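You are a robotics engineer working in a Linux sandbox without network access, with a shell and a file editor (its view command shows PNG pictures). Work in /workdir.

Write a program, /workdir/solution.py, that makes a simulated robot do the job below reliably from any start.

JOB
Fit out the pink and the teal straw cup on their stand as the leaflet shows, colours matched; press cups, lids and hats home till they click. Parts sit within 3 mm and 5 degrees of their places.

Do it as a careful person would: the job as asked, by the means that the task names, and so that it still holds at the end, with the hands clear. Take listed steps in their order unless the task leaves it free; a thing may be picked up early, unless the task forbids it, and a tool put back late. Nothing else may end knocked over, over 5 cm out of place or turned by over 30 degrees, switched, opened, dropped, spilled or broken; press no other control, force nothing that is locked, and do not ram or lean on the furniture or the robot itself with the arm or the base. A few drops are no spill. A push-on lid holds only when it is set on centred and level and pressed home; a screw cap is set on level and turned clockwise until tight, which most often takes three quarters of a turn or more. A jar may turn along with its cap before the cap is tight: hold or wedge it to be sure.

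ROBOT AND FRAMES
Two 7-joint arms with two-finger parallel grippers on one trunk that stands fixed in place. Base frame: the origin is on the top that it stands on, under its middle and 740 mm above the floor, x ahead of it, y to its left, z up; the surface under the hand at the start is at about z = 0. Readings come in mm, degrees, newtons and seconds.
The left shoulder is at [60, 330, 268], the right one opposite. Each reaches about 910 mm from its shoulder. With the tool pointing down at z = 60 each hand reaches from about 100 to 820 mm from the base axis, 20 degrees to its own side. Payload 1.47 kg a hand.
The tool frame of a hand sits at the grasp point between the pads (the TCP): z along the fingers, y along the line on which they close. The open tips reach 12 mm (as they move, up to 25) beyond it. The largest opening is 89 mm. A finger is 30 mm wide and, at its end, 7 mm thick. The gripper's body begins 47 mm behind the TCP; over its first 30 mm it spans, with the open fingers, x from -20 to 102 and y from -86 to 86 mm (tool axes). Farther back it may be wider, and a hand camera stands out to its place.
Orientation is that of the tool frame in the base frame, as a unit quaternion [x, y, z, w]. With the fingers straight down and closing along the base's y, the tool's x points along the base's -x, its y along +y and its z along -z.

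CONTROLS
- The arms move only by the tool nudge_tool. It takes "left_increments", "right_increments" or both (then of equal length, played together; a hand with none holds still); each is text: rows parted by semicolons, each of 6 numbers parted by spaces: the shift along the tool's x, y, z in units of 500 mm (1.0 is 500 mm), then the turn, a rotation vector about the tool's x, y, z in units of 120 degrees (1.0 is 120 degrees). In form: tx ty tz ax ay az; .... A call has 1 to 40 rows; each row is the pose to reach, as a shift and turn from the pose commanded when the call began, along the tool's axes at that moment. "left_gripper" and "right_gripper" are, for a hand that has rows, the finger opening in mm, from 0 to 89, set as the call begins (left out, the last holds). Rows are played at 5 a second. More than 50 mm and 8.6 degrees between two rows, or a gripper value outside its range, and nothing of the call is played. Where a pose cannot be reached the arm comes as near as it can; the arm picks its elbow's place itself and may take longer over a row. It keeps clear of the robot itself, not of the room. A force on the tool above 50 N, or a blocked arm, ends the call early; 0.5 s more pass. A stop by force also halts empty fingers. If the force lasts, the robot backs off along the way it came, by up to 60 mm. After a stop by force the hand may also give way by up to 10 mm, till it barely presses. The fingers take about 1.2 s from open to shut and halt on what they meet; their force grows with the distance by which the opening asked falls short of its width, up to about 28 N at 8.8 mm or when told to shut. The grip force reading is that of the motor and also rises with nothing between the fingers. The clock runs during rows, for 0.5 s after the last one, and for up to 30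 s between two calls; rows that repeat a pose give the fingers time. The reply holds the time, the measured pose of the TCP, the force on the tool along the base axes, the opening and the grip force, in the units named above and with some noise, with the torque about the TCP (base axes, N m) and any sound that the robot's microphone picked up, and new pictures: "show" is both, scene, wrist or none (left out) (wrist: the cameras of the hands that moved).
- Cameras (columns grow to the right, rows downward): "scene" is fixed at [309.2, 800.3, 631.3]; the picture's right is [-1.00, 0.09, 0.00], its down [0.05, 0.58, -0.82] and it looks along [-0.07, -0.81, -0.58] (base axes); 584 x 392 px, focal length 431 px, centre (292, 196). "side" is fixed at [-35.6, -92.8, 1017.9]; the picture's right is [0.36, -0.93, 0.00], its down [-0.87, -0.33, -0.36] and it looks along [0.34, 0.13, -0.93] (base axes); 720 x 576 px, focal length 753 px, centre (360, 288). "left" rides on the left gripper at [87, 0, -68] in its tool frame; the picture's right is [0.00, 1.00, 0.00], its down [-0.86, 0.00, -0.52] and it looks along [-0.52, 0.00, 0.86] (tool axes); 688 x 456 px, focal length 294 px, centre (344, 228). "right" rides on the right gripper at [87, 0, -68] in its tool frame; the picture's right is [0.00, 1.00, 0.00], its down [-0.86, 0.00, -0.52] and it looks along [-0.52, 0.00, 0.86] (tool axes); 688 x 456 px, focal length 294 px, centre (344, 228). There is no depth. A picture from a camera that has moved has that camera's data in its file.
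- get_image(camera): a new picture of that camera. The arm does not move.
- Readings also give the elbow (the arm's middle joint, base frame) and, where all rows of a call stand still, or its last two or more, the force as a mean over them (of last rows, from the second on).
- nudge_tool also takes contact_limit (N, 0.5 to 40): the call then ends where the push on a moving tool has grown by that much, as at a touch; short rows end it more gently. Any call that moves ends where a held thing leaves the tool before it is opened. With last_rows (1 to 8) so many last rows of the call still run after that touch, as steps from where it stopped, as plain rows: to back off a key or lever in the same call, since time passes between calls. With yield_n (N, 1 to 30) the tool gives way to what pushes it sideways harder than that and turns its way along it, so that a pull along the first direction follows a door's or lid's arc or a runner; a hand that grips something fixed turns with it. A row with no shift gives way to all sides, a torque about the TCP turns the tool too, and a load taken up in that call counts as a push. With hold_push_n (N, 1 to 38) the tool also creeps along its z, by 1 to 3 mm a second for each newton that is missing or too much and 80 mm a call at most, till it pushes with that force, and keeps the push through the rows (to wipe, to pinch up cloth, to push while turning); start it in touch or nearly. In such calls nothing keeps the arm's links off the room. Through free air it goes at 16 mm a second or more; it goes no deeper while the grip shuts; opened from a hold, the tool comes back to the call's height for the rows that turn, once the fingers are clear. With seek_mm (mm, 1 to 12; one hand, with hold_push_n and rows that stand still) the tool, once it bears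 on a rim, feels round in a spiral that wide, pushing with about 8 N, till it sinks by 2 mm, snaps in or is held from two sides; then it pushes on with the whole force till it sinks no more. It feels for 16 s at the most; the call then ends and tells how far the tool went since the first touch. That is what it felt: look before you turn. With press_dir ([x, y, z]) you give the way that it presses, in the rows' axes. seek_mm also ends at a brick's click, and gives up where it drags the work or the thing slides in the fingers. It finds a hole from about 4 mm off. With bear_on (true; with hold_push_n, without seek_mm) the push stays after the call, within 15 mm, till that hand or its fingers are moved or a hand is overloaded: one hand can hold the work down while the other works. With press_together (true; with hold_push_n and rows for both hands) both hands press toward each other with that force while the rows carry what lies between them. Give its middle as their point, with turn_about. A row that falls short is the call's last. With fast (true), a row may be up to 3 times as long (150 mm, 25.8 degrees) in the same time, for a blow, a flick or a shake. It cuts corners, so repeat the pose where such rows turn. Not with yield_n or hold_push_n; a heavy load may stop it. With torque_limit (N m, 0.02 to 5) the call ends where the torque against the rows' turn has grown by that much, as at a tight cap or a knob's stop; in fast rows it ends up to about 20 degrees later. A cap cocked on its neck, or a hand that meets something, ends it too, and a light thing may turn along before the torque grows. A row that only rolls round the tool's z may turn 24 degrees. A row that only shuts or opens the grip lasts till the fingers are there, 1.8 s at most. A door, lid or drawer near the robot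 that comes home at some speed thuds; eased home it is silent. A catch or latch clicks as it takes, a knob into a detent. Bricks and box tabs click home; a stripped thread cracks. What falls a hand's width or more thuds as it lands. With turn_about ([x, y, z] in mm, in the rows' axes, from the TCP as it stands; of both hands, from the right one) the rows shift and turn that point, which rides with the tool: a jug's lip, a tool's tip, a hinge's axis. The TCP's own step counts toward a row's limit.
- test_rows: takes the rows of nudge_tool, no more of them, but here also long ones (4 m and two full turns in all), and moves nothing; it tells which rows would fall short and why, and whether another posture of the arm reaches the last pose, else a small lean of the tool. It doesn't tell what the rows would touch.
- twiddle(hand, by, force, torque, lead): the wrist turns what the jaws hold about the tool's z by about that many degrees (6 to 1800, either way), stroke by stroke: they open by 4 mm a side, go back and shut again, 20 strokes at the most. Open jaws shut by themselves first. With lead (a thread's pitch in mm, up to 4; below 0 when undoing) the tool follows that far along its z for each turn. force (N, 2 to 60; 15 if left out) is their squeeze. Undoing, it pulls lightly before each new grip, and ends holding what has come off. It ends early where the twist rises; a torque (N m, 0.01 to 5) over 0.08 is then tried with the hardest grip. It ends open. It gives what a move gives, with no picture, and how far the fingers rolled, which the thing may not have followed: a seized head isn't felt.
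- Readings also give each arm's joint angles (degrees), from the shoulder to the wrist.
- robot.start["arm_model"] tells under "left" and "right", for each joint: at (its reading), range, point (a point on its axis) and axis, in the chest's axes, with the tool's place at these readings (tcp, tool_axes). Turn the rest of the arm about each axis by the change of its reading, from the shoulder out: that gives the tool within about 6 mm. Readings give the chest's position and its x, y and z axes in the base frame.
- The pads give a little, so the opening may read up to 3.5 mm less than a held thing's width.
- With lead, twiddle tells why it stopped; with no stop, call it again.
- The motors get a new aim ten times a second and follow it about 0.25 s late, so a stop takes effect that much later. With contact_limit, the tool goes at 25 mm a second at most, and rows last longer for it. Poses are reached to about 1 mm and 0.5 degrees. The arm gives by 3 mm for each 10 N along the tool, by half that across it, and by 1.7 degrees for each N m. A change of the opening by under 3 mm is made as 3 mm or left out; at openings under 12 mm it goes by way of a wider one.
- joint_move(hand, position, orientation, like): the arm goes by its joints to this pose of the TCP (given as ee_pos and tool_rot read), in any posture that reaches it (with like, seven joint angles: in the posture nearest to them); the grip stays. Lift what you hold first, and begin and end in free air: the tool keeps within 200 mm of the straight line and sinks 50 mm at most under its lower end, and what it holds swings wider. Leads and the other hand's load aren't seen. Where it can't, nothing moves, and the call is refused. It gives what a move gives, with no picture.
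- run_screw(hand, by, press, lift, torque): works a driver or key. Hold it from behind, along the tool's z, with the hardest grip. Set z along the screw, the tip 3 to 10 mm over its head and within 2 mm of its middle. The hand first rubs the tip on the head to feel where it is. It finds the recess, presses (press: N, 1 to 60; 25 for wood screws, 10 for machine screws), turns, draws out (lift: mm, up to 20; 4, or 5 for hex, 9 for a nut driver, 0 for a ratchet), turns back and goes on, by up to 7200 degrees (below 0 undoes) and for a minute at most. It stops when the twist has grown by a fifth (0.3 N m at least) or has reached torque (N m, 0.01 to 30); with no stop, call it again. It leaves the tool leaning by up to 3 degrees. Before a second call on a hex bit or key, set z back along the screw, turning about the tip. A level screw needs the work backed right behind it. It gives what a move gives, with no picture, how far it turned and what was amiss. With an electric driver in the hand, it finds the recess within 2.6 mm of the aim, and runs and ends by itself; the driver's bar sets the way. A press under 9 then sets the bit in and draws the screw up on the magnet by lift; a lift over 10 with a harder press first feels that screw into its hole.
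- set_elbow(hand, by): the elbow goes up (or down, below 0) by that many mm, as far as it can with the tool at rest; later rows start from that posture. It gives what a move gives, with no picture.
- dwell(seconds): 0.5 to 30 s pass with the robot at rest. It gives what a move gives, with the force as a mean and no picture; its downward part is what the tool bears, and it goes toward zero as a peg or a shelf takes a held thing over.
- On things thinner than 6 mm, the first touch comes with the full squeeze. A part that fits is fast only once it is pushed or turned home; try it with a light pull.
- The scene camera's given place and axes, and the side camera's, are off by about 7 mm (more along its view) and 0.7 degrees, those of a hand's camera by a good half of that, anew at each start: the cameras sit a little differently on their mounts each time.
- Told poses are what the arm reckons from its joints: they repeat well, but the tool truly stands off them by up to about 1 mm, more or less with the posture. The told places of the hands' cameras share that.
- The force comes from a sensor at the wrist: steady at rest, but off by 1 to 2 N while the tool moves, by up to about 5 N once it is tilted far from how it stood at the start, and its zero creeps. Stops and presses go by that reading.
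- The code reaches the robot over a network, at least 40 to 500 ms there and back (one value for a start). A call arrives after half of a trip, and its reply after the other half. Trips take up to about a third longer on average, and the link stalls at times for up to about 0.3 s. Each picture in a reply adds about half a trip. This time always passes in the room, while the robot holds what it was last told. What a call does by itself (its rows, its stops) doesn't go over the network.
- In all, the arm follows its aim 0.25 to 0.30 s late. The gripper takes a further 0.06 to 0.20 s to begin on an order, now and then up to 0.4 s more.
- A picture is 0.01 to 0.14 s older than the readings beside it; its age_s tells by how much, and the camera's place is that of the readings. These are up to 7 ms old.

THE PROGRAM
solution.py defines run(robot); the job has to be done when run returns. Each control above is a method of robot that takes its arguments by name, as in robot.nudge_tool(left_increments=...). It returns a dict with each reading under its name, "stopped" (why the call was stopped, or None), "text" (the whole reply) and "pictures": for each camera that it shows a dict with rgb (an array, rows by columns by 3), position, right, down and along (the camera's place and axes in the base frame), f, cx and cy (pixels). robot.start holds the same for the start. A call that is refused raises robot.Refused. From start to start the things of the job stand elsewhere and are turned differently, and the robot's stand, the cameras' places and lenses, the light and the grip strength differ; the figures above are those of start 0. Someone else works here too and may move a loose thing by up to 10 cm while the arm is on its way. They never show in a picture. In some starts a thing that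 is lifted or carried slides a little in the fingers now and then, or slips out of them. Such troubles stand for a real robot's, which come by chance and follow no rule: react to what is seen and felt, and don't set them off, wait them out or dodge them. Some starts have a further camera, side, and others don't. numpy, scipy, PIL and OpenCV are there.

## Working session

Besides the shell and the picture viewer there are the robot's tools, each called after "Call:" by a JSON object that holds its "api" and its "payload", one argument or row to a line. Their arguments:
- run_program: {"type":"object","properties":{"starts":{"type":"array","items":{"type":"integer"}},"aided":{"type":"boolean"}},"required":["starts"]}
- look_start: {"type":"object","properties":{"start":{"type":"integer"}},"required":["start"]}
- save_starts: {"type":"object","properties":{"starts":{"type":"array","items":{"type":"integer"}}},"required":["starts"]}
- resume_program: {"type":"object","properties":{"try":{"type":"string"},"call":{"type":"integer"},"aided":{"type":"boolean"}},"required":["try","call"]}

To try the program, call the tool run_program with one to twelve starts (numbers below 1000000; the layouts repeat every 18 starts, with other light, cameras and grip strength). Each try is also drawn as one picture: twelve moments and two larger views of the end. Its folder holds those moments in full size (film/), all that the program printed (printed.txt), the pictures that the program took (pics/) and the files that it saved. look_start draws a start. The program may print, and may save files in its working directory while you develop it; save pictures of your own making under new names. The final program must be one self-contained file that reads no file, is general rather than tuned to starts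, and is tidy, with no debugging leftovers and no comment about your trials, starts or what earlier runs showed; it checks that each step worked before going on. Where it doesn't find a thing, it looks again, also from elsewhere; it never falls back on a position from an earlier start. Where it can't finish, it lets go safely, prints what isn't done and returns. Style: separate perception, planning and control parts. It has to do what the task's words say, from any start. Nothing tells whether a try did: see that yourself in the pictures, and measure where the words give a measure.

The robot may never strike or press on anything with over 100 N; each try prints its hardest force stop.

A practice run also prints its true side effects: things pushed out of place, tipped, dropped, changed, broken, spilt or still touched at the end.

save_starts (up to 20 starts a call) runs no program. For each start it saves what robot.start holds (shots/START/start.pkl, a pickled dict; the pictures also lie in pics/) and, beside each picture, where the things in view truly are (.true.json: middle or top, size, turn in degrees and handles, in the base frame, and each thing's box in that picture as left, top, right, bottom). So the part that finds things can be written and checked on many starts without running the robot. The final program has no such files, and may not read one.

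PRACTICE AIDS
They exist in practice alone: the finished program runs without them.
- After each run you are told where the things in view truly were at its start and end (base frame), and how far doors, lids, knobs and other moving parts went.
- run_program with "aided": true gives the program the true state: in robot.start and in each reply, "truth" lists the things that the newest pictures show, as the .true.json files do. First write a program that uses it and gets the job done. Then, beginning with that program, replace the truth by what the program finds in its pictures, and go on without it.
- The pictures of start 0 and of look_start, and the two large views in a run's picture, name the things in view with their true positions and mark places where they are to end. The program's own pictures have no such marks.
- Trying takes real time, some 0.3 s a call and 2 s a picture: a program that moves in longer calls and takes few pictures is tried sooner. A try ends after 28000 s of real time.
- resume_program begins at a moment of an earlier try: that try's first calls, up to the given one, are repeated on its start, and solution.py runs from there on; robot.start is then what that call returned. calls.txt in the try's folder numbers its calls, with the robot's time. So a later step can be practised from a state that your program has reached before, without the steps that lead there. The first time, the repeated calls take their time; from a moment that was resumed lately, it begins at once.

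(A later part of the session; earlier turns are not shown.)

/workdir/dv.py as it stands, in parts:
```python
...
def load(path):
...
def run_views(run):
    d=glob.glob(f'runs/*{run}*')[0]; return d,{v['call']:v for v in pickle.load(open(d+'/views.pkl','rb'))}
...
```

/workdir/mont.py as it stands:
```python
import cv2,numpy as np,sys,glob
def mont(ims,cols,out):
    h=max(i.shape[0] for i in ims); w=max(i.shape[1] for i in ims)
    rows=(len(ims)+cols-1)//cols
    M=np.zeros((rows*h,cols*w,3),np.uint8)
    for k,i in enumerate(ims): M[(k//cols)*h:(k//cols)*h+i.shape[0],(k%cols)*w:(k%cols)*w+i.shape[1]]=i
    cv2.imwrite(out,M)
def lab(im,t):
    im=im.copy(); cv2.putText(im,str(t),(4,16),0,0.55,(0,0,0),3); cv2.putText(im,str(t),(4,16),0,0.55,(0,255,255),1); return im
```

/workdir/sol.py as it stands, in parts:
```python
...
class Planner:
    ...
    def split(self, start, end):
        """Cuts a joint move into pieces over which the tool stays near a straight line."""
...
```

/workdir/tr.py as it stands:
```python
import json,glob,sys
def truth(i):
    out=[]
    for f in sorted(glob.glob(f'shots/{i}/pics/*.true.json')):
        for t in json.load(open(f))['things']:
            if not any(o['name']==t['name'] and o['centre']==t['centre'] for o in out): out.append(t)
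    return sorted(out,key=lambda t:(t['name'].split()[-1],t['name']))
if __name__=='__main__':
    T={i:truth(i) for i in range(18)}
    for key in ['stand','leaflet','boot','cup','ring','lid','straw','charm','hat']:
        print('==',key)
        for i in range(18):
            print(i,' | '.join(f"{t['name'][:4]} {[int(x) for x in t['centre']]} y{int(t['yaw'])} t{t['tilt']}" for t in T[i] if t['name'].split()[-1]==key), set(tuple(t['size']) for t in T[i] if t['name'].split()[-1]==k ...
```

```bash
cd /workdir/runs/030_start211; grep -E '^#(81[0-9]|82[0-6]|84[6-9]|85[0-9]|86[0-4]) ' replies.txt | cut -c1-420; cat printed.txt | tail; cat /workdir/src/25*.py
```

```text
#810 nudge_tool {'left_increments': '2 rows to [0.0, 0.0, 0.0, 0.0, 0.0, 0.0]', 'left_gripper': 9.0} 1519.2 [368.9, -8.1, 208.0] [-0.7, 1.6, -0.9] [-0.29, -0.11, 0.04] 18.2 23.2  ["left joints allow a turn about the tool's z of: [260.0, -90.0]"]
#811 nudge_tool {'left_increments': '2 rows to [0.0, 0.0, 0.0, 0.0, 0.0, 0.0]', 'left_gripper': 33.0} 1520.6 [368.9, -8.2, 208.0] [-0.9, 1.5, -0.8] [-0.25, -0.12, 0.04] 32.7 0.0  ["left joints allow a turn about the tool's z of: [260.0, -90.0]"]
#812 nudge_tool {'left_increments': '5 rows to [-0.0, 0.0, -56.9, 0.0, 0.0, 0.0]'} 1522.4 [369.3, -8.1, 265.5] [-0.7, 1.4, -1.3] [-0.24, -0.08, 0.03] 32.7 0.0  ["left joints allow a turn about the tool's z of: [260.0, -90.0]"]
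#813 nudge_tool {'right_increments': '2 rows to [0.0, 0.0, 0.0, 0.0, 0.0, 0.0]', 'right_gripper': 89.0} 1524.3 [357.8, -302.1, 297.1] [0.0, 1.5, 0.8] [-0.15, -0.07, 0.04] 88.8 0.0  ["right joints allow a turn about the tool's z of: [20.0, -330.0]"]
#814 joint_move {'hand': 'right'} 1527.5 [427.4, -110.0, 290.0] [0.0, 1.2, 0.1] [-0.16, -0.02, 0.01] 88.8 0.1 [16.2, -4.2, -3.6, 116.1, 35.0, 82.3, 63.5]  []
#815 dwell {'seconds': 0.5} 1528.6 [427.4, -109.6, 290.1] [-0.3, 1.0, 0.3] [-0.15, -0.06, -0.02] 88.8 0.1  []
#816 get_image {'camera': 'left'}  
#817 dwell {'seconds': 0.5} 1529.9 [427.4, -109.6, 290.0] [-0.1, 1.1, 0.3] [-0.16, -0.03, 0.02] 88.8 0.1  []
#818 get_image {'camera': 'right'}  
#819 joint_move {'hand': 'right'} 1535.7 [357.9, -302.2, 297.0] [-0.5, 1.5, 0.7] [-0.16, -0.13, 0.07] 88.8 0.0 [15.4, -12.5, 1.9, 118.9, -13.9, 101.3, 153.0]  []
#820 nudge_tool {'left_increments': '2 rows to [0.0, 0.0, 0.0, 0.0, 0.0, 0.0]', 'left_gripper': 37.0} 1543.2 [369.3, -8.1, 265.3] [-0.8, 1.3, -1.2] [-0.23, -0.1, 0.04] 37.0 0.1  ["left joints allow a turn about the tool's z of: [260.0, -90.0]"]
#821 joint_move {'hand': 'left'} 1545.9 [222.9, 353.0, 178.0] [-0.3, 1.6, -1.3] [-0.23, 0.06, 0.16] 37.0 0.1 [-4.2, -29.5, 0.3, 152.5, -2.7, 89.1, -4.5]  []
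#822 dwell {'seconds': 0.5} 1547.0 [223.4, 352.9, 178.1] [-0.5, 1.3, -1.1] [-0.2, 0.03, 0.15] 37.0 0.2  []
#823 get_image {'camera': 'left'}  
#824 nudge_tool {'left_increments': '4 rows to [57.8, 0.0, 91.3, 0.0, -0.0, -0.0]'} 1548.7 [224.1, 353.5, 70.4] [-0.2, 1.2, -0.7] [-0.2, 0.04, 0.16] 37.0 0.1  ["left joints allow a turn about the tool's z of: [180.0, -180.0]"]
#825 dwell {'seconds': 0.5} 1549.8 [223.9, 353.3, 70.6] [-0.5, 1.3, -1.0] [-0.2, 0.03, 0.15] 37.0 0.0  []
#826 get_image {'camera': 'left'}  
#846 nudge_tool {'left_increments': '2 rows to [0.0, 0.0, 0.0, 0.0, 0.0, 0.0]', 'left_gripper': 38.408591068593864} 1612.2 [426.4, 119.4, 274.2] [-0.3, 1.3, -1.4] [-0.25, 0.07, 0.17] 38.0 0.0  ["left joints allow a turn about the tool's z of: [30.0, -350.0]"]
#847 joint_move {'hand': 'left'} 1616.1 [156.7, 389.3, 178.3] [-0.5, 1.2, -1.3] [-0.22, 0.04, 0.15] 38.0 0.0 [12.0, -53.0, -31.5, 160.6, -17.8, 98.9, 15.5]  []
#848 dwell {'seconds': 0.5} 1617.2 [156.9, 389.2, 178.4] [-0.6, 1.1, -1.3] [-0.2, 0.03, 0.14] 38.0 0.1  []
#849 get_image {'camera': 'left'}  
#850 nudge_tool {'left_increments': '4 rows to [53.7, -0.0, 93.0, 0.0, -0.0, -0.0]'} 1618.9 [156.6, 389.6, 71.2] [-0.3, 1.1, -1.3] [-0.21, 0.05, 0.13] 38.0 0.0  ["left joints allow a turn about the tool's z of: [0.0, -50.0]"]
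#851 dwell {'seconds': 0.5} 1620.1 [156.8, 389.5, 71.3] [-0.2, 1.0, -1.2] [-0.2, 0.07, 0.13] 38.0 0.0  []
#852 get_image {'camera': 'left'}  
#853 nudge_tool {'left_increments': '1 rows to [-3.5, -0.2, 7.2, -0.2, 3.0, 1.7]'} 1621.2 [156.7, 389.6, 70.1] [-0.5, 1.2, -1.5] [-0.23, 0.07, 0.15] 38.0 0.1  ["left hand out of reach, approached as far as the arm can: row 1 (row 1: the arm would meet the robot's body; short by 7.0 mm and 3.0 degrees)", "left joints allow a turn about the tool's z of: [0.0, -50.0]"]
#854 nudge_tool {'left_increments': '4 rows to [-53.8, 0.1, -93.5, 0.0, 0.0, 0.0]'} 1652.7 [156.2, 388.8, 177.9] [0.0, 1.3, -1.1] [-0.23, 0.09, 0.15] 38.0 0.0  ["left joints allow a turn about the tool's z of: [60.0, -160.0]"]
#855 joint_move {'hand': 'left'} 1653.6 [156.1, 388.6, 177.7] [-0.4, 1.1, -1.2] [-0.22, 0.04, 0.14] 38.0 0.0 [10.2, -52.6, -29.6, 161.0, -17.1, 98.5, 14.5]  []
#856 dwell {'seconds': 0.5} 1654.7 [156.2, 388.7, 177.7] [-0.5, 1.2, -1.1] [-0.21, 0.02, 0.15] 38.0 0.1  []
#857 get_image {'camera': 'left'}  
#858 nudge_tool {'left_increments': '4 rows to [54.4, -0.0, 94.2, 0.0, -0.0, 0.0]'} 1656.4 [156.4, 389.1, 69.7] [-0.6, 1.6, -1.2] [-0.26, 0.02, 0.18] 38.0 0.1  ["left joints allow a turn about the tool's z of: [0.0, -50.0]"]
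#859 dwell {'seconds': 0.5} 1657.5 [156.5, 388.9, 69.8] [-0.8, 1.5, -1.6] [-0.27, 0.02, 0.17] 38.0 0.1  []
#860 get_image {'camera': 'left'}  
#861 nudge_tool {'left_increments': '1 rows to [-0.5, -0.1, 5.4, -0.2, 0.2, 0.1]'} 1658.7 [156.3, 389.0, 68.4] [-0.4, 1.7, -1.6] [-0.28, 0.06, 0.17] 38.0 0.1  ["left hand out of reach, approached as far as the arm can: row 1 (row 1: the arm would meet the robot's body; short by 5.0 mm and 0.0 degrees)", "left joints allow a turn about the tool's z of: [0.0, -50.0]"]
#862 nudge_tool {'left_increments': '4 rows to [-54.7, 0.1, -95.0, 0.0, 0.0, 0.0]'} 1689.5 [156.1, 388.9, 72.7] [-0.4, 1.6, -1.2] [-0.26, 0.05, 0.18] 38.0 0.1  ["left hand out of reach, approached as far as the arm can: row 1 (row 1: the arm would meet the robot's body; short by 24.0 mm and 0.0 degrees)", "left joints allow a turn about the tool's z of: [0.0, -50.0]"]
#863 nudge_tool {'left_increments': '4 rows to [-52.3, 0.1, -91.3, 0.0, 0.0, 0.0]'} 1720.4 [155.9, 388.8, 73.3] [-0.4, 1.8, -0.9] [-0.28, 0.02, 0.19] 38.0 0.0  ["left hand out of reach, approached as far as the arm can: row 1 (row 1: the arm would meet the robot's body; short by 25.0 mm and 0.0 degrees)", "left joints allow a turn about the tool's z of: [0.0, -50.0]"]
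#864 nudge_tool {'left_increments': '4 rows to [-52.0, 0.1, -90.8, 0.0, 0.0, 0.0]'} 1751.2 [156.1, 388.7, 74.5] [-0.6, 1.6, -1.0] [-0.26, 0.01, 0.18] 38.0 0.1  ["left hand out of reach, approached as far as the arm can: row 1 (row 1: the arm would meet the robot's body; short by 25.0 mm and 0.0 degrees)", "left joints allow a turn about the tool's z of: [0.0, -50.0]"]
FAILED hat 7 the left arm was stopped: out of reach

# The robot. Its hand is described in the tool frame, as spheres (x, y, z, radius).

FULL_OPENING = 89.0
PAD_HALF_WIDTH, PAD_LENGTH = 14.5, 36.0
CAMERA_MOUNT = pose_of(np.array([Y, unit([-0.8558, 0, -0.5173]), unit([-0.5173, 0, 0.8558])]).T,
                       (87, 0, -68))
PALM_SPHERES = np.array([
    (4, -30, -70, 24), (4, 0, -70, 24), (4, 30, -70, 24), (0, -22, -105, 33), (0, 22, -105, 33),
    (0, -12, -140, 38), (0, 12, -140, 38), (0, 0, -175, 46), (-44, 0, -102, 27),
    (52, 0, -113, 10), (68, 0, -102, 10), (90, 0, -82, 23)])
FOOT_SPHERES = np.array([(0, 0, 60, 80), (0, 0, 140, 68), (0, 0, 216, 61)])   # Under a shoulder.
MAST_SPHERES = np.array([(55, 0, 70, 42), (0, 0, 45, 55), (-60, 0, 70, 45)]
                        + [(10 - 0.25 * z, 0, z, 28) for z in range(120, 700, 40)]
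                        + [(-100, 0, 780, 75)])

OPEN_FINGER_TIPS = Shape(*(block(x_range, sorted(side * np.array(y_range)), z_range, BLACK)
                           for side in (1, -1) for x_range, y_range, z_range in
                           [((-13.9, 15.5), (44.4, 46.5), (-22, 9.5)),
                            ((-14.2, 15.8), (46.5, 51.6), (-7, 8.9))]), spacing=1.0)


def tip_depth(opening):
    """How far the finger tips reach beyond the TCP; they swing forward as they shut."""
    return np.sqrt(55.0 ** 2 - (opening / 2 - 9.0) ** 2) - 30.0


def finger_spheres(opening):
    pad, tip = opening / 2, tip_depth(opening)
    plate = [(x, pad + 3.5, tip - back, 3.5)
             for x in (-12, -6, 0, 6, 12) for back in (3.5, 10, 17, 25, 34)]
    corners = [(x, pad + y, tip - 1, 1) for x in (-14, 14) for y in (1, 6)]
    links = [(0, pad + 8, tip - back, 7) for back in (17, 26, 35)]
    links += [(0, pad + 13, tip - 47, 14), (0, pad + 27, tip - 60, 13),
              (0, 43 + 0.39 * opening, -42 - 0.32 * opening, 13)]
    one = np.array(plate + corners + links)
    return np.vstack([one, one * [1, -1, 1, 1]])


def hand_spheres(opening):
    return np.vstack([finger_spheres(opening), PALM_SPHERES])


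def coarse_hand(opening):
    pad, tip = opening / 2, tip_depth(opening)
    one = np.array([(0, pad + 4, tip - 14, 21), (0, pad + 17, tip - 49, 27),
                    finger_spheres(opening)[-1] * [1, -1, 1, 1]])
    return np.vstack([one, one * [1, -1, 1, 1], PALM_SPHERES])


def carried(pose, spheres):
    return np.c_[apply(pose, spheres[:, :3]), spheres[:, 3]]


class Chain:
    """The kinematics of one arm. Postures are arrays of seven joint angles."""

    def __init__(self, model, chest, side):
        self.side = side
        self.rest = np.radians(model['at'])
        self.low, self.high = np.radians(model['range']).T
        self.points = np.array(model['point']) + chest
        self.axes = unit(model['axis'])
        self.rest_tool = pose_of(Rotation.from_matrix(np.transpose(model['tool_axes'])).as_matrix(),
                                 np.add(model['tcp'], chest))
        self.cross = np.cross(np.eye(3), self.axes[:, None])
        self.owners, self.spheres = self.link_spheres()

    def link_spheres(self):
        """Spheres round the links at the rest posture, and the link that carries each."""
        _, shoulder, upper, elbow, wrist, _, flange = self.points
        outward = 1 if self.side == 'left' else -1
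        across_shoulder, across_elbow, across_wrist = self.axes[1::2] * outward
        up, ahead = unit(upper - shoulder), -self.axes[4] * outward
        back = -self.rest_tool[:3, 2]
        spheres = [(0, shoulder - Z * drop, 52) for drop in (220, 160, 100, 50)]
        spheres += [(1, shoulder - across_shoulder * off, 50) for off in (0, 70)]
        spheres += [(2, shoulder + up * 70 - across_shoulder * 60, 48),
                    (2, shoulder + up * 130, 58), (3, shoulder + up * 190, 52),
                    (3, (shoulder + up * 200 + elbow) / 2, 52)]
        spheres += [(4, elbow + across_elbow * off, 53) for off in (0, 40, 78)]
        spheres += [(4, (elbow + wrist - ahead * 270) / 2 + across_elbow * 70, 45),
                    (4, wrist - ahead * 270 + across_elbow * 40, 45),
                    (4, wrist - ahead * 240, 46), (5, wrist - ahead * 175, 46),
                    (5, wrist - ahead * 115 + across_wrist * 45, 38),
                    (5, wrist - ahead * 55 + across_wrist * 72, 38),
                    (5, wrist + across_wrist * 70, 42), (6, wrist - across_wrist * 15, 46)]
        spheres += [(6, flange + back * off, 44) for off in (55, 100, 125)]
        return (np.array([link for link, _, _ in spheres]),
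                np.array([(*centre, radius) for _, centre, radius in spheres]))

    def links(self, postures):
        """How each link has moved from the rest posture: n x 8 poses."""
        change = (np.atleast_2d(postures) - self.rest)[..., None, None]
        spin = (np.eye(3) + np.sin(change) * self.cross
                + (1 - np.cos(change)) * (self.cross @ self.cross))
        joints = pose_of(spin, self.points - (spin @ self.points[..., None])[..., 0])
        links = [np.broadcast_to(np.eye(4), joints[:, 0].shape)]
        for joint in range(7):
            links.append(links[-1] @ joints[:, joint])
        return np.stack(links, 1)

    def tool(self, postures):
        return self.links(postures)[:, 7] @ self.rest_tool

    def sphere_centres(self, links):
        carriers = links[:, self.owners]
        return (carriers[..., :3, :3] @ self.spheres[:, :3, None])[..., 0] + carriers[..., :3, 3]

    def solve(self, postures, targets, rounds, hold_swivel=False):
        """Damped least squares from the postures; also how far each misses its target."""
        postures = np.array(postures, float)
        lever = np.r_[np.ones(3), np.full(3, 250.0)]
        for step in range(rounds + 1):
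            links = self.links(postures)
            tool = links[:, 7] @ self.rest_tool
            error = twist_between(tool, targets) * lever
            miss = np.linalg.norm(error, axis=1)
            if step == rounds or miss.max() < 0.02:
                return postures, miss
            axes = (links[:, :7, :3, :3] @ self.axes[..., None])[..., 0]
            points = (links[:, :7, :3, :3] @ self.points[..., None])[..., 0] + links[:, :7, :3, 3]
            rates = np.concatenate([np.cross(axes, tool[:, None, :3, 3] - points), axes], -1) * lever
            if hold_swivel:
                rates[:, 2] = 0
            damping = (4 + 0.15 * miss[:, None, None] ** 2) * np.eye(6)
            push = np.linalg.solve(np.swapaxes(rates, 1, 2) @ rates + damping, error[..., None])
            postures += (rates @ push)[..., 0]

    def solutions(self, targets, swivels):
        """Postures for each target (targets x seeds x 7), and which of them are valid."""
        wrists = [(0, 75), (80, 60), (-80, 60), (150, 50), (0, -45)]
        seeds = np.radians([(0, -10, swivel, 120, roll, pitch, 0)
                            for swivel, (roll, pitch) in product(swivels, wrists)])
        postures = np.tile(seeds, (len(targets), 1))
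        goals = np.repeat(targets, len(seeds), axis=0)
        offset = goals[:, :3, 3] - 250 * goals[:, :3, 2] - self.points[0]
        postures[:, 0] = (np.arctan2(offset[:, 1], offset[:, 0]) * self.axes[0, 2]
                          - postures[:, 2])
        tool = self.tool(postures)
        roll = np.arctan2(np.sum(goals[:, :3, 0] * tool[:, :3, 1], 1),
                          np.sum(goals[:, :3, 0] * tool[:, :3, 0], 1))
        postures[:, 6] = roll * np.sign(self.axes[6] @ self.rest_tool[:3, 2])
        postures, miss = self.solve(postures, goals, 22, hold_swivel=True)
        postures = np.radians(wrapped(np.degrees(postures)))
        valid = (miss < 0.3) & (self.joint_room(postures) > np.radians(4))
        return postures.reshape(len(targets), -1, 7), valid.reshape(len(targets), -1)

    def joint_room(self, postures):
        return np.minimum(postures - self.low, self.high - postures).min(-1)
```

```bash
cd /workdir; cat moves.py; cat src/30*.py
```

```text
"""when did loose things truly move (aided runs)"""
from dv import *
import sys
for run in sys.argv[1:]:
    d,R=run_views(run); last={}
    for c,r in R.items():
        for t in r['truth'] or []:
            k=(t['name'],t['centre'][1]>0 if 'charm' in t['name'] else 0); s=(t['centre'],t['yaw'],t['tilt'])
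            if k in last and (np.linalg.norm(np.subtract(s[0],last[k][1][0]))>1.8 or abs(s[1]-last[k][1][1])>3) and s[0][2]<70 and abs(s[0][2]-29)>1.5 and abs(s[0][2]-56)>4: print(run,k[0],last[k],'->',c,s)
            last[k]=(c,s)

@dataclass(eq=False)
class Thing:
    """A rigid thing in the room. While it is held, grip is its pose in the tool frame."""
    name: str
    shape: Shape
    pose: np.ndarray
    colour: int = None
    grip: np.ndarray = None

    def distance(self, points):
        return self.shape.distance(apply(inverse(self.pose), points))

    @property
    def middle(self):
        return apply(self.pose, [self.shape.middle])[0]


FAR = 50.0


@dataclass
class World:
    """The things on the table, and the free room round them. Hands travel above
    safe_height, which clears whatever may stand there unseen."""
    things: list = field(default_factory=list)
    safe_height: float = 190.0
    right_wall: float = -485.0
    front_wall: float = 690.0
    shelf: tuple = (455.0, 650.0)

    def named(self, name):
        return [thing for thing in self.things if thing.name == name]

    def gaps(self, centres, radii=0.0, skip=()):
        """From spheres to the nearest thing or wall, up to FAR."""
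        flat = centres.reshape(-1, 3)
        x, y, z = flat.T
        distances = np.minimum.reduce([
            z, y - self.right_wall, self.front_wall - x,
            np.maximum(self.shelf[0] - x, self.shelf[1] - z),
            np.broadcast_to(FAR + radii, centres.shape[:-1]).ravel()])
        for thing in self.things:
            if thing in skip or thing.grip is not None:
                continue
            corners = apply(thing.pose, thing.shape.corners)
            outside = np.maximum(corners.min(0) - flat, flat - corners.max(0))
            near = np.flatnonzero((outside < np.maximum(distances, 0)[:, None]).all(1))
            if len(near):
                distances[near] = np.minimum(distances[near], thing.distance(flat[near]))
        return distances.reshape(centres.shape[:-1]) - radii
```

```bash
cd /workdir; for d in runs/0[12]*_start* runs/030*; do [ -f $d/dev.txt ] && grep -HE "not seen where it was|has moved|not where it was" $d/dev.txt | cut -c1-130; done; ls shots | tr '\n' ' '
```

```text
runs/013_start16/dev.txt:    raise Mishap(f'the {part.name} is not where it was')
runs/013_start16/dev.txt:<run_path>.Mishap: the cup is not where it was
runs/014_start16/dev.txt:#119 TROUBLE Mishap('the cup is not where it was')
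runs/014_start3/dev.txt:#122 TROUBLE Mishap('the cup is not where it was')
runs/014_start3/dev.txt:#332 TROUBLE Mishap('the lid is not where it was')
runs/014_start4/dev.txt:#169 TROUBLE Mishap('the cup has moved')
runs/014_start4/dev.txt:#237 TROUBLE Mishap('the straw is not where it was')
runs/014_start4/dev.txt:#445 TROUBLE Mishap('the straw is not where it was')
runs/014_start9/dev.txt:#256 TROUBLE Mishap('the straw is not where it was')
runs/016_start108/dev.txt:#506 TROUBLE Mishap('the straw has moved')
runs/016_start109/dev.txt:#353 TROUBLE Mishap('the lid is not where it was')
runs/016_start109/dev.txt:#585 TROUBLE Mishap('the straw has moved')
runs/016_start110/dev.txt:#124 TROUBLE Mishap('the cup is not where it was')
runs/016_start113/dev.txt:#176 TROUBLE Mishap('the cup is not where it was')
runs/016_start115/dev.txt:#176 TROUBLE Mishap('the cup is not where it was')
runs/016_start115/dev.txt:#374 TROUBLE Mishap('the lid is not where it was')
runs/016_start116/dev.txt:#122 TROUBLE Mishap('the cup is not where it was')
runs/016_start122/dev.txt:#526 TROUBLE Mishap('the straw has moved')
runs/016_start122/dev.txt:#673 TROUBLE Mishap('the hat is not where it was')
runs/016_start122/dev.txt:#699 TROUBLE Mishap('the hat is not where it was')
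runs/016_start122/dev.txt:#724 TROUBLE Mishap('the hat is not where it was')
runs/016_start122/dev.txt:#749 TROUBLE Mishap('the hat is not where it was')
runs/016_start122/dev.txt:#775 TROUBLE Mishap('the hat is not where it was')
runs/016_start122/dev.txt:#800 TROUBLE Mishap('the hat is not where it was')
runs/016_start122/dev.txt:#825 TROUBLE Mishap('the hat is not where it was')
runs/016_start122/dev.txt:#850 TROUBLE Mishap('the hat is not where it was')
runs/018_start131/dev.txt:#108 TROUBLE Mishap('the cup has moved')
runs/018_start131/dev.txt:#580 TROUBLE Mishap('the hat has moved')
runs/018_start133/dev.txt:#178 TROUBLE Mishap('the cup is not seen where it was')
runs/018_start133/dev.txt:#388 TROUBLE Mishap('the straw has moved')
runs/018_start133/dev.txt:#432 TROUBLE Mishap('the straw has moved')
runs/018_start134/dev.txt:#123 TROUBLE Mishap('the cup is not where it was')
runs/018_start136/dev.txt:#106 TROUBLE Mishap('the cup has moved')
runs/018_start137/dev.txt:#317 TROUBLE Mishap('the lid is not seen where it was')
runs/018_start139/dev.txt:#122 TROUBLE Mishap('the cup is not where it was')
runs/018_start141/dev.txt:#119 TROUBLE Mishap('the cup is not where it was')
runs/018_start141/dev.txt:#338 TROUBLE Mishap('the lid is not where it was')
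runs/023_start128/dev.txt:#127 TROUBLE Mishap('the cup is not where it was')
runs/023_start131/dev.txt:#110 TROUBLE Mishap('the cup has moved')
runs/023_start134/dev.txt:#126 TROUBLE Mishap('the cup is not where it was')
runs/023_start138/dev.txt:#126 TROUBLE Mishap('the cup is not seen where it was')
runs/023_start139/dev.txt:#125 TROUBLE Mishap('the cup is not where it was')
runs/023_start141/dev.txt:#122 TROUBLE Mishap('the cup is not where it was')
runs/028_start183/dev.txt:#123 TROUBLE Mishap('the cup is not where it was')
runs/028_start184/dev.txt:#376 TROUBLE Mishap('the straw has moved')
runs/028_start184/dev.txt:#655 TROUBLE Mishap('the hat is not where it was')
runs/028_start189/dev.txt:#129 TROUBLE Mishap('the boot has moved')
runs/028_start189/dev.txt:#176 TROUBLE Mishap('the cup has moved')
runs/028_start190/dev.txt:#106 TROUBLE Mishap('the cup has moved')
runs/028_start191/dev.txt:#566 TROUBLE Mishap('the hat has moved')
runs/028_start196/dev.txt:#120 TROUBLE Mishap('the cup is not where it was')
runs/028_start196/dev.txt:#326 TROUBLE Mishap('the handles is not seen where it was')
runs/029_start200/dev.txt:#121 TROUBLE Mishap('the cup is not where it was')
runs/029_start201/dev.txt:#120 TROUBLE Mishap('the cup is not where it was')
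runs/029_start202/dev.txt:#211 TROUBLE Mishap('the cup has moved')
runs/029_start202/dev.txt:#218 TROUBLE Mishap('the cup has moved')
runs/029_start202/dev.txt:#552 TROUBLE Mishap('the handles has moved')
runs/029_start203/dev.txt:#158 TROUBLE Mishap('the cup has moved')
runs/029_start203/dev.txt:#446 TROUBLE Mishap('the straw has moved')
runs/029_start205/dev.txt:#213 TROUBLE Mishap('the cup has moved')
runs/030_start210/dev.txt:#148 TROUBLE Mishap('the boot is not seen where it was')
runs/030_start210/dev.txt:#155 TROUBLE Mishap('the boot has moved')
runs/030_start210/dev.txt:#182 TROUBLE Mishap('the boot is not seen where it was')
runs/030_start210/dev.txt:#190 TROUBLE Mishap('the boot has moved')
runs/030_start210/dev.txt:#470 TROUBLE Mishap('the handles has moved')
runs/030_start210/dev.txt:#859 TROUBLE Mishap('the hat is not where it was')
runs/030_start211/dev.txt:#120 TROUBLE Mishap('the cup is not where it was')
runs/030_start211/dev.txt:#845 TROUBLE Mishap('the hat is not seen where it was')
runs/030_start212/dev.txt:#317 TROUBLE Mishap('the handles is not where it was')
runs/030_start212/dev.txt:#372 TROUBLE Mishap('the handles is not where it was')
runs/030_start213/dev.txt:#187 TROUBLE Mishap('the boot has moved')
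runs/030_start213/dev.txt:#214 TROUBLE Mishap('the boot is not seen where it was')
runs/030_start213/dev.txt:#240 TROUBLE Mishap('the boot is not seen where it was')
runs/030_start214/dev.txt:#615 TROUBLE Mishap('the straw has moved')
0 1 10 11 12 13 14 15 16 17 2 3 4 5 6 7 8 9 
```

```bash
cd /workdir; python3 - <<'E'
from dv import *
d,R=run_views('030_start211')
last=None
for c,r in R.items():
    for t in r['truth'] or []:
        if 'teal' in t['name'] and 'hat' in t['name']:
            s=(t['centre'],t['tilt'],t['yaw'])
            if s!=last: print(c,r['side'],s)
            last=s
E
python3 tr.py | head -40
```

```text
3 left ([205.0, 353.0, 14.0], 63, 79.0)
277 left ([204.0, 353.0, 14.0], 63, 79.0)
691 left ([204.0, 353.0, 14.0], 63, 80.0)
826 left ([137.0, 381.0, 7.0], 106, 91.0)
== stand
0 whit [231, 64, 13] y9 t0 {(240.0, 110.0, 25.0)}
1 whit [328, 26, 13] y5 t0 {(240.0, 110.0, 25.0)}
2 whit [345, -40, 13] y-93 t0 {(240.0, 110.0, 25.0)}
3 whit [289, 3, 13] y173 t0 
4 whit [286, 5, 13] y104 t0 
5 whit [378, 102, 13] y-92 t0 
6 whit [327, -56, 13] y176 t0 
7 whit [231, 37, 13] y-161 t0 
8 whit [286, -16, 13] y176 t0 
9 whit [361, 59, 13] y91 t0 
10 whit [323, 103, 13] y-166 t0 
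11 whit [274, 20, 13] y18 t0 
12 whit [338, 5, 13] y-90 t0 
13 whit [300, -4, 13] y176 t0 
14 whit [227, -34, 13] y-21 t0 
15 whit [336, 60, 13] y-177 t0 
16 whit [302, 54, 13] y-65 t0 
17 whit [399, 58, 13] y-96 t0 
== leaflet
0 leaf [528, 26, 133] y-90 t0 {(420.0, 193.0, 265.0)}
1 leaf [600, 9, 133] y-85 t0 {(420.0, 193.0, 265.0)}
2 leaf [590, -176, 133] y-83 t0 {(420.0, 193.0, 265.0)}
3  
4  
5  
6  
7 leaf [553, -3, 133] y-88 t0 
8  
9  
10  
11 leaf [597, 17, 133] y-89 t0 
12  
13  
14  
15  
16  
17 leaf [609, 39, 133] y-91 t0 
== boot
0 pink [151, -158, 21] y-108 t0 | teal [277, 193, 19] y-17 t12 {(60.0, 60.0, 26.0)}Exception ignored on flushing sys.stdout:
BrokenPipeError: [Errno 32] Broken pipe
```

```bash
cd /workdir; cat tr.py; cat tplan.py; cat tdrop.py; cat fake.py
```

```text
import json,glob,sys
def truth(i):
    out=[]
    for f in sorted(glob.glob(f'shots/{i}/pics/*.true.json')):
        for t in json.load(open(f))['things']:
            if not any(o['name']==t['name'] and o['centre']==t['centre'] for o in out): out.append(t)
    return sorted(out,key=lambda t:(t['name'].split()[-1],t['name']))
if __name__=='__main__':
    T={i:truth(i) for i in range(18)}
    for key in ['stand','leaflet','boot','cup','ring','lid','straw','charm','hat']:
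        print('==',key)
        for i in range(18):
            print(i,' | '.join(f"{t['name'][:4]} {[int(x) for x in t['centre']]} y{int(t['yaw'])} t{t['tilt']}" for t in T[i] if t['name'].split()[-1]==key), set(tuple(t['size']) for t in T[i] if t['name'].split()[-1]==key) if i in(0,1,2) else '')
"""offline grasp planning over the truth of all layouts"""
from dv import *
from tr import truth
from fake import Fake
import sys
def world_of(i):
    T=truth(i); things=[]
    for t in T:
        x=from_truth(t)
        if x is not None:
            if t['tilt']>1: x.pose=shift(*t['centre'])@turn(Z,t['yaw'])@turn(X,t['tilt'])@shift(*-x.shape.middle)
            things.append(x)
    for c,side in ((PINK,1),(TEAL,-1)):
        st=[t for t in things if t.name=='straw' and t.colour==c][0]; ch=min([t for t in things if t.name=='charm'],key=lambda t:np.linalg.norm(t.middle-st.middle))
        d=st.middle-ch.middle; yaw=np.degrees(np.arctan2(d[1],d[0])-np.arctan2(-90*side,180))
        things.append(Thing('board',BOARDS[c],shift(*st.middle[:2],0)@turn(Z,yaw)@shift(-90,90*side),c))
    l=([t for t in T if 'leaflet' in t['name']]+[{'centre':[560,0,133],'yaw':-90}])[0]
    things.append(Thing('leaflet',LEAFLET,shift(*l['centre'])@turn(Z,wrapped(l['yaw'],90))@turn(Y,-62)@shift(-150)))
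    return things
def job_of(i):
    job=Job(Fake(i,M)); W=job.world; W.things=world_of(i); W.safe_height=125
    job.stand=[t for t in W.things if t.name=='stand'][0]; job.stacks={c:{'stand':job.stand} for c in COLOURS}
    W.right_wall=min(-485,min(t.pose[1,3] for t in W.things if t.name=='board')-300)
    for t in W.things:
        if t.name in KINDS: steady(t)
    return job
if __name__=='__main__':
  only=[a for a in sys.argv[1:] if not a.isdigit()]
  for i in [int(a) for a in sys.argv[1:] if a.isdigit()]:
    job=job_of(i); out=[]
    for kind in PARTS:
        for c in COLOURS:
            ps=[p for p in job.loose() if p.name==kind.name and p.colour in (c,None)]
            if not ps: continue
            part=job.part_for(kind,c); t0=time.time()
            if not only or kind.name in only:
              try:
                w,g,direct=job.plan_take(part,kind,c,[])
                out.append(f"{kind.name}{COLOUR_NAMES[c][0]}:{w.arm.side[0]}{'' if direct else ' REGRASP'} c{g.cost:.1f} p{degrees_between(g.hold[:3,2],-Z):.0f} w{g.pinch.width:.0f} z{(g.hold@shift(z=tip_depth(g.pinch.width)))[2,3]:.0f} {'FLIP' if g.way.last_posture[5]<0.15 else ''} {time.time()-t0:.0f}s")
              except NoWay as e: out.append(f'{kind.name}{COLOUR_NAMES[c][0]}: NOWAY {part.middle.round()} t{degrees_between(part.pose[:3,2],Z):.0f} {time.time()-t0:.0f}s')
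            part.pose=place_of(kind,c,job.stacks[c]); job.stacks[c][kind.name]=part
    print(i,' | '.join(out),flush=True)
"""offline: can a part that fell somewhere along its way be brought to its place?"""
from tplan import *
M.note=lambda *a:0
def scene(seed,name):
    r=np.random.default_rng(seed); i=int(r.integers(18)); job=job_of(i); colour=COLOURS[r.integers(2)]; W=job.world
    for kind,c in product(PARTS,COLOURS):
        ps=[p for p in job.loose() if p.name==kind.name and p.colour in (c,None)]
        if not ps: return None
        part=min(ps,key=lambda p:p.pose[1,3]*(1 if c==PINK else -1)); place=place_of(kind,c,job.stacks[c])
        if kind.name==name and c==colour: break
        part.pose=place; job.stacks[c][kind.name]=part
    rests=[t for t,h in kind.rests if h==LOOSE]+([180] if name=='cup' else [])+([0] if name=='handles' else []); start=part.middle
    for _ in range(200):
        u=r.uniform(0.2,1); xy=start[:2]*(1-u)+place[:2,3]*u+r.normal(0,35,2); tilt=r.choice(rests)
        poses=rest_poses(kind,tilt,0.0); pose=turn(Z,r.uniform(0,360))@poses[0]
        for h in (0,8,STAND_TOP):
            part.pose=shift(*xy,h)@pose; pts=apply(part.pose,kind.shape.edges.point); g=W.gaps(pts+Z*0.5,skip=(part,))
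            if g.min()>0 and (g[pts[:,2]<h+1]<2).all(): return job,part,kind,colour,i,tilt,h
def solve(job,part,kind,colour):
    out=[]
    for _ in range(4):
        t0=time.time()
        plan=job.plan_take(part,kind,colour,[])
        if plan is None:
            out.append(f'NOWAY {time.time()-t0:.0f}s'); t0=time.time()
            for w in job.workers_near(part.middle):
                job.helper_of(w).park(); w.open_up(0); way=next(shoves(w.planner,part),None)
                if way: break
            else: return out+['NO SHOVE'],False
            d=(w.arm.chain.tool(way.last_posture)[0]-way.tool)[:3,3]; part.pose=moved(part.pose,d-12*unit(d)); out.append(f'shove {d.round()} lean {degrees_between(way.tool[:3,2],-Z):.0f} {time.time()-t0:.0f}s'); w.open_up(); continue
        w,g,direct=plan
        out.append(f"{w.arm.side[0]} c{g.cost:.0f} p{degrees_between(g.hold[:3,2],-Z):.0f} w{g.pinch.width:.0f}{'m'*g.pinch.makeshift} {time.time()-t0:.0f}s")
        if direct: return out,g.cost<RISKY
        a=w.arm; job.robot.q[a.side]=g.way.last_posture; job.robot.w[a.side]=g.pinch.width; a.read(job.robot.reply()); a.aim=a.pose; a.opening=g.pinch.width
        w.pinch=g.pinch; part.grip=inverse(a.pose)@part.pose; a.load=part; w.parked=False; w.rise()
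        way=next(iter(w.ways_to_rest()),None)
        if way is None: return out+['NO REST'],False
        part.pose=moved(way.tool@part.grip,-Z*HOVER); part.grip=None; a.load=None; job.robot.q[a.side]=way.posture; a.read(job.robot.reply()); a.aim=a.pose
        t=degrees_between(part.pose[:3,2],Z); out.append(f'-> t{t:.0f}')
        if kind.name=='handles' and 80<t<110:
            part.pose=shift(*part.middle[:2],apply(part.pose,kind.shape.edges.point)[:,2].min())@turn(Z,np.degrees(np.arctan2(*part.pose[1::-1,2]))+90)@rest_poses(kind,58,0.0)[0]
    return out+['LOOP'],False
if __name__=='__main__':
    for name in sys.argv[1].split(','):
        for seed in ([int(a) for a in sys.argv[2].split(',')] if ',' in sys.argv[2] else range(int(sys.argv[2]),int(sys.argv[3]))):
            s=scene(seed,name)
            if s is None: continue
            job,part,kind,colour,i,tilt,h=s; where=apply(inverse(job.stand.pose),[part.middle])[0][:2].round(); at=part.middle[:2].round()
            out,ok=solve(job,part,kind,colour)
            print('ok  ' if ok else 'FAIL',name,seed,f'L{i} t{tilt} h{h}',at,'stand',where,*out,flush=True)
import pickle,numpy as np,sys,time
from scipy.spatial.transform import Rotation as Rot
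class Fake:
    """kinematic stand-in"""
    class Refused(Exception): pass
    def __init__(s,i,M):
        s.M=M; s.start=pickle.load(open(f'shots/{i}/start.pkl','rb')); s.ch={h:M.Chain(s.start['arm_model'][h],s.start['chest position'],h) for h in('left','right')}
        s.q={h:s.ch[h].rest.copy() for h in s.ch}; s.w={h:88.7 for h in s.ch}; s.n=0
    def reply(s):
        s.n+=1; o={'text':'','stopped':None,'time':s.n}
        for h in s.ch:
            T=s.ch[h].tool(s.q[h])[0]; o[h+'_ee_pos']=T[:3,3]; o[h+'_tool_rot']=Rot.from_matrix(T[:3,:3]).as_quat(); o[h+'_joint angles']=np.degrees(s.q[h]); o[h+'_contact_force']=[0,0,0]; o[h+'_gripper_width']=s.w[h]
        return o
    def joint_move(s,hand,position,orientation,like): s.q[hand]=np.radians(like); return s.reply()
    def dwell(s,seconds): return s.reply()
    def get_image(s,camera): return {'pictures':s.start['pictures']}
    def nudge_tool(s,**k):
        for h in s.ch:
            if h+'_increments' in k:
                T=s.ch[h].tool(s.q[h])[0]
                for row in k[h+'_increments'].split(';'):
                    r=np.array(row.split(),float); G=T@s.M.pose_of(Rot.from_rotvec(r[3:]*120,degrees=True).as_matrix(),r[:3]*500)
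                    s.q[h]=s.ch[h].solve(s.q[h][None],G[None],10)[0][0]
                s.w[h]=k.get(h+'_gripper',s.w[h])
        return s.reply()
if __name__=='__main__':
    import solution as M
    for i in sys.argv[1:]:
        t=time.time(); M.run(Fake(int(i),M)); print('==',i,time.time()-t)
```

```bash
cd /workdir; python3 - <<'E'
from tr import *
import numpy as np
rng=np.random.default_rng(0)
tot={}
for i in range(18):
    o=[]
    for t in truth(i):
        k=t['name'].split()[-1]
        if k in('stand','leaflet'): continue
        c=np.array(t['centre'][:2]); d=min(np.hypot(*(c-f)) for f in [(60,330),(60,-330)]); m=np.hypot(*(c-(55,0)))
        a=rng.uniform(0,6.283,2000); r=rng.uniform(50,100,2000); P=c+np.c_[np.cos(a),np.sin(a)]*r[:,None]
        D=np.minimum(np.hypot(*(P-(60,330)).T),np.hypot(*(P-(60,-330)).T))
        tot.setdefault(k,[]).append([(D<125).mean(),(D<110).mean()])
        if d<190 or m<170: o.append(f"{t['name'][0]}{k} {c.astype(int).tolist()} foot{d:.0f} mast{m:.0f}")
    print(i,' | '.join(o))
for k in tot: print(k,np.mean(tot[k],0).round(3))
E
python3 moves.py 023_start1 028_start18 028_start19 2>&1 | cut -c1-200 | head; for d in runs/023* runs/028* runs/029* runs/030* runs/018*; do python3 - <<E
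import pickle,numpy as np
R=pickle.load(open('$d/views.pkl','rb')); last={}
for r in R:
    for t in r['truth'] or []:
        k=(t['name'],t['centre'][1]>0 if 'charm' in t['name'] else 0); s=(t['centre'],t['yaw'],t['tilt'])
        if k in last and not last[k][2]:
            d=np.linalg.norm(np.subtract(s[0],last[k][1][0]))
            if d>8:
                if s[0][2]<80 and abs(s[0][2]-last[k][1][0][2])<15 and d<115: print('$d'[5:],k[0],last[k][1],'->',r['call'],s,round(d))
                last[k]=(0,s,True); continue
        if k not in last: last[k]=(r['call'],s,False)
E
done
```

```text
0 scharm [178, -229] foot155 mast260 | scharm [188, 330] foot128 mast356 | phat [200, -284] foot147 mast319 | that [225, 377] foot172 mast414
1 scharm [235, 330] foot175 mast376
2 scharm [238, -320] foot178 mast369 | scharm [210, 245] foot172 mast290 | tcup [239, 326] foot179 mast374 | phat [175, -371] foot122 mast390
3 tboot [225, 256] foot181 mast307 | scharm [238, -270] foot188 mast326 | scharm [238, 330] foot178 mast377 | phat [238, -345] foot179 mast391
4 scharm [238, -270] foot188 mast326 | scharm [239, 279] foot186 mast334 | that [239, 354] foot181 mast399
5 scharm [239, 380] foot186 mast422 | phat [207, -237] foot174 mast282
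6 scharm [238, -270] foot188 mast326 | scharm [211, 280] foot159 mast321
7 tboot [193, 255] foot153 mast290 | scharm [202, -222] foot178 mast266 | scharm [188, 330] foot128 mast356 | that [144, 406] foot113 mast416
8 pboot [209, -252] foot168 mast295 | scharm [205, -327] foot145 mast360 | phat [223, -379] foot170 mast415 | that [215, 312] foot156 mast351
9 scharm [249, 341] foot189 mast392 | that [211, 236] foot178 mast283
10 tboot [217, 258] foot173 mast305 | scharm [237, 357] foot179 mast401 | pcup [230, -253] foot187 mast308 | that [218, 397] foot172 mast429
11 
12 scharm [240, -293] foot184 mast347 | scharm [238, 280] foot185 mast334 | that [228, 331] foot168 mast373
13 phat [228, -327] foot168 mast370 | that [205, 353] foot147 mast384
14 pboot [179, -184] foot188 mast222 | scharm [179, -319] foot120 mast342 | scharm [202, 222] foot178 mast266 | that [201, 297] foot145 mast331
15 tboot [231, 279] foot178 mast330 | that [219, 431] foot188 mast461
16 scharm [238, 330] foot178 mast377 | phat [208, -300] foot151 mast337 | that [180, 396] foot137 mast415
17 tboot [214, 251] foot173 mast297 | scharm [207, 326] foot147 mast360
boot [0.048 0.024]
charm [0.153 0.091]
cup [0.011 0.005]
hat [0.133 0.091]
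lid [0.003 0.001]
ring [0. 0.]
straw [0. 0.]
board [0.002 0.   ]
023_start1 snowflake charm (33, ([238.0, -320.0, 21.0], -90.0, 0)) -> 43 ([238.0, -319.0, 21.0], -85.0, 0)
023_start1 pink glitter cup (33, ([297.0, -391.0, 35.0], 136.0, 90)) -> 43 ([298.0, -354.0, 35.0], 88.0, 90)
023_start1 snowflake charm (492, ([350.0, 27.0, 218.0], -153.0, 1)) -> 492 ([210.0, 245.0, 21.0], -96.0, 0)
023_start1 snowflake charm (496, ([350.0, 27.0, 218.0], -153.0, 1)) -> 496 ([210.0, 245.0, 21.0], -96.0, 0)
023_start1 snowflake charm (498, ([350.0, 27.0, 218.0], -153.0, 1)) -> 498 ([210.0, 245.0, 21.0], -96.0, 0)
023_start1 snowflake charm (505, ([350.0, 27.0, 149.0], -153.0, 0)) -> 505 ([210.0, 245.0, 21.0], -96.0, 0)
023_start1 snowflake charm (507, ([350.0, 27.0, 149.0], -153.0, 0)) -> 507 ([210.0, 245.0, 21.0], -96.0, 0)
023_start1 snowflake charm (516, ([350.0, 27.0, 149.0], -153.0, 0)) -> 516 ([210.0, 245.0, 21.0], -96.0, 0)
023_start1 snowflake charm (519, ([350.0, 27.0, 149.0], -153.0, 0)) -> 519 ([210.0, 245.0, 21.0], -96.0, 0)
028_start18 teal glitter cup (78, ([358.0, 356.0, 35.0], -108.0, 90)) -> 88 ([360.0, 355.0, 35.0], -37.0, 90)
023_start128 pink glitter cup ([297.0, -391.0, 35.0], 136.0, 90) -> 43 ([298.0, -354.0, 35.0], 88.0, 90) 37
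023_start133 teal glitter cup ([279.0, 378.0, 35.0], -54.0, 90) -> 82 ([270.0, 366.0, 35.0], -127.0, 90) 15
023_start134 pink glitter cup ([293.0, -363.0, 35.0], -42.0, 90) -> 43 ([324.0, -332.0, 35.0], 45.0, 90) 44
023_start138 pink glitter cup ([314.0, -341.0, 35.0], 142.0, 90) -> 42 ([326.0, -323.0, 35.0], 57.0, 90) 22
023_start139 pink glitter cup ([301.0, -327.0, 35.0], -36.0, 90) -> 42 ([324.0, -298.0, 35.0], 51.0, 90) 37
023_start141 pink glitter cup ([360.0, -234.0, 35.0], 68.0, 90) -> 44 ([321.0, -213.0, 35.0], 152.0, 90) 44
028_start183 pink glitter cup ([329.0, -304.0, 35.0], -8.0, 90) -> 42 ([335.0, -272.0, 35.0], 80.0, 90) 33
028_start196 pink glitter cup ([313.0, -292.0, 35.0], -7.0, 90) -> 42 ([317.0, -266.0, 35.0], 81.0, 90) 26
029_start200 pink glitter cup ([297.0, -391.0, 35.0], 136.0, 90) -> 42 ([298.0, -354.0, 35.0], 88.0, 90) 37
029_start201 pink glitter cup ([329.0, -304.0, 35.0], -8.0, 90) -> 44 ([321.0, -348.0, 35.0], -100.0, 90) 45
029_start203 pink glitter cup ([308.0, -250.0, 35.0], -179.0, 90) -> 49 ([309.0, -258.0, 35.0], -83.0, 90) 8
029_start205 teal cup boot ([193.0, 255.0, 21.0], -90.0, 0) -> 86 ([198.0, 163.0, 13.0], -66.0, 0) 92
029_start205 teal glitter cup ([279.0, 378.0, 35.0], -54.0, 90) -> 86 ([270.0, 365.0, 35.0], -127.0, 90) 16
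029_start206 pink glitter cup ([293.0, -363.0, 35.0], -42.0, 90) -> 42 ([325.0, -332.0, 35.0], 45.0, 90) 45
030_start210 pink glitter cup ([314.0, -341.0, 35.0], 142.0, 90) -> 42 ([305.0, -355.0, 35.0], -123.0, 90) 17
030_start210 teal glitter cup ([360.0, 339.0, 35.0], -115.0, 90) -> 332 ([361.0, 243.0, 35.0], -163.0, 90) 96
030_start210 teal cup lid ([331.0, 215.0, 17.0], 12.0, 0) -> 332 ([302.0, 192.0, 17.0], -3.0, 0) 37
030_start210 teal handle ring ([413.0, 230.0, 40.0], -90.0, 0) -> 385 ([422.0, 234.0, 40.0], -87.0, 0) 10
030_start211 pink glitter cup ([301.0, -327.0, 35.0], -36.0, 90) -> 42 ([323.0, -299.0, 35.0], 51.0, 90) 36
030_start211 teal straw hat ([205.0, 353.0, 14.0], 79.0, 63) -> 826 ([137.0, 381.0, 7.0], 91.0, 106) 74
030_start212 snowflake charm ([202.0, 222.0, 21.0], -89.0, 0) -> 746 ([251.0, 121.0, 12.0], -65.0, 0) 113
030_start213 pink glitter cup ([360.0, -234.0, 35.0], 68.0, 90) -> 49 ([320.0, -212.0, 35.0], 152.0, 90) 46
030_start214 pink glitter cup ([313.0, -292.0, 35.0], -7.0, 90) -> 42 ([306.0, -336.0, 35.0], -99.0, 90) 45
030_start214 teal cup boot ([243.0, 255.0, 21.0], -90.0, 0) -> 86 ([297.0, 175.0, 29.0], -105.0, 0) 97
030_start215 pink cup lid ([340.0, -152.0, 17.0], 2.0, 0) -> 263 ([313.0, -172.0, 17.0], -6.0, 0) 34
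018_start133 teal glitter cup ([279.0, 378.0, 35.0], -54.0, 90) -> 80 ([270.0, 365.0, 35.0], -127.0, 90) 16
018_start134 pink glitter cup ([293.0, -363.0, 35.0], -42.0, 90) -> 43 ([325.0, -332.0, 35.0], 45.0, 90) 45
018_start137 pink cup lid ([336.0, -219.0, 17.0], 10.0, 0) -> 300 ([337.0, -295.0, 17.0], 1.0, 0) 76
018_start139 pink glitter cup ([301.0, -327.0, 35.0], -36.0, 90) -> 42 ([324.0, -298.0, 35.0], 51.0, 90) 37
018_start141 pink glitter cup ([360.0, -234.0, 35.0], 68.0, 90) -> 44 ([321.0, -213.0, 35.0], 152.0, 90) 44
018_start141 pink cup lid ([315.0, -96.0, 17.0], 82.0, 0) -> 320 ([315.0, -187.0, 17.0], 81.0, 0) 91
```

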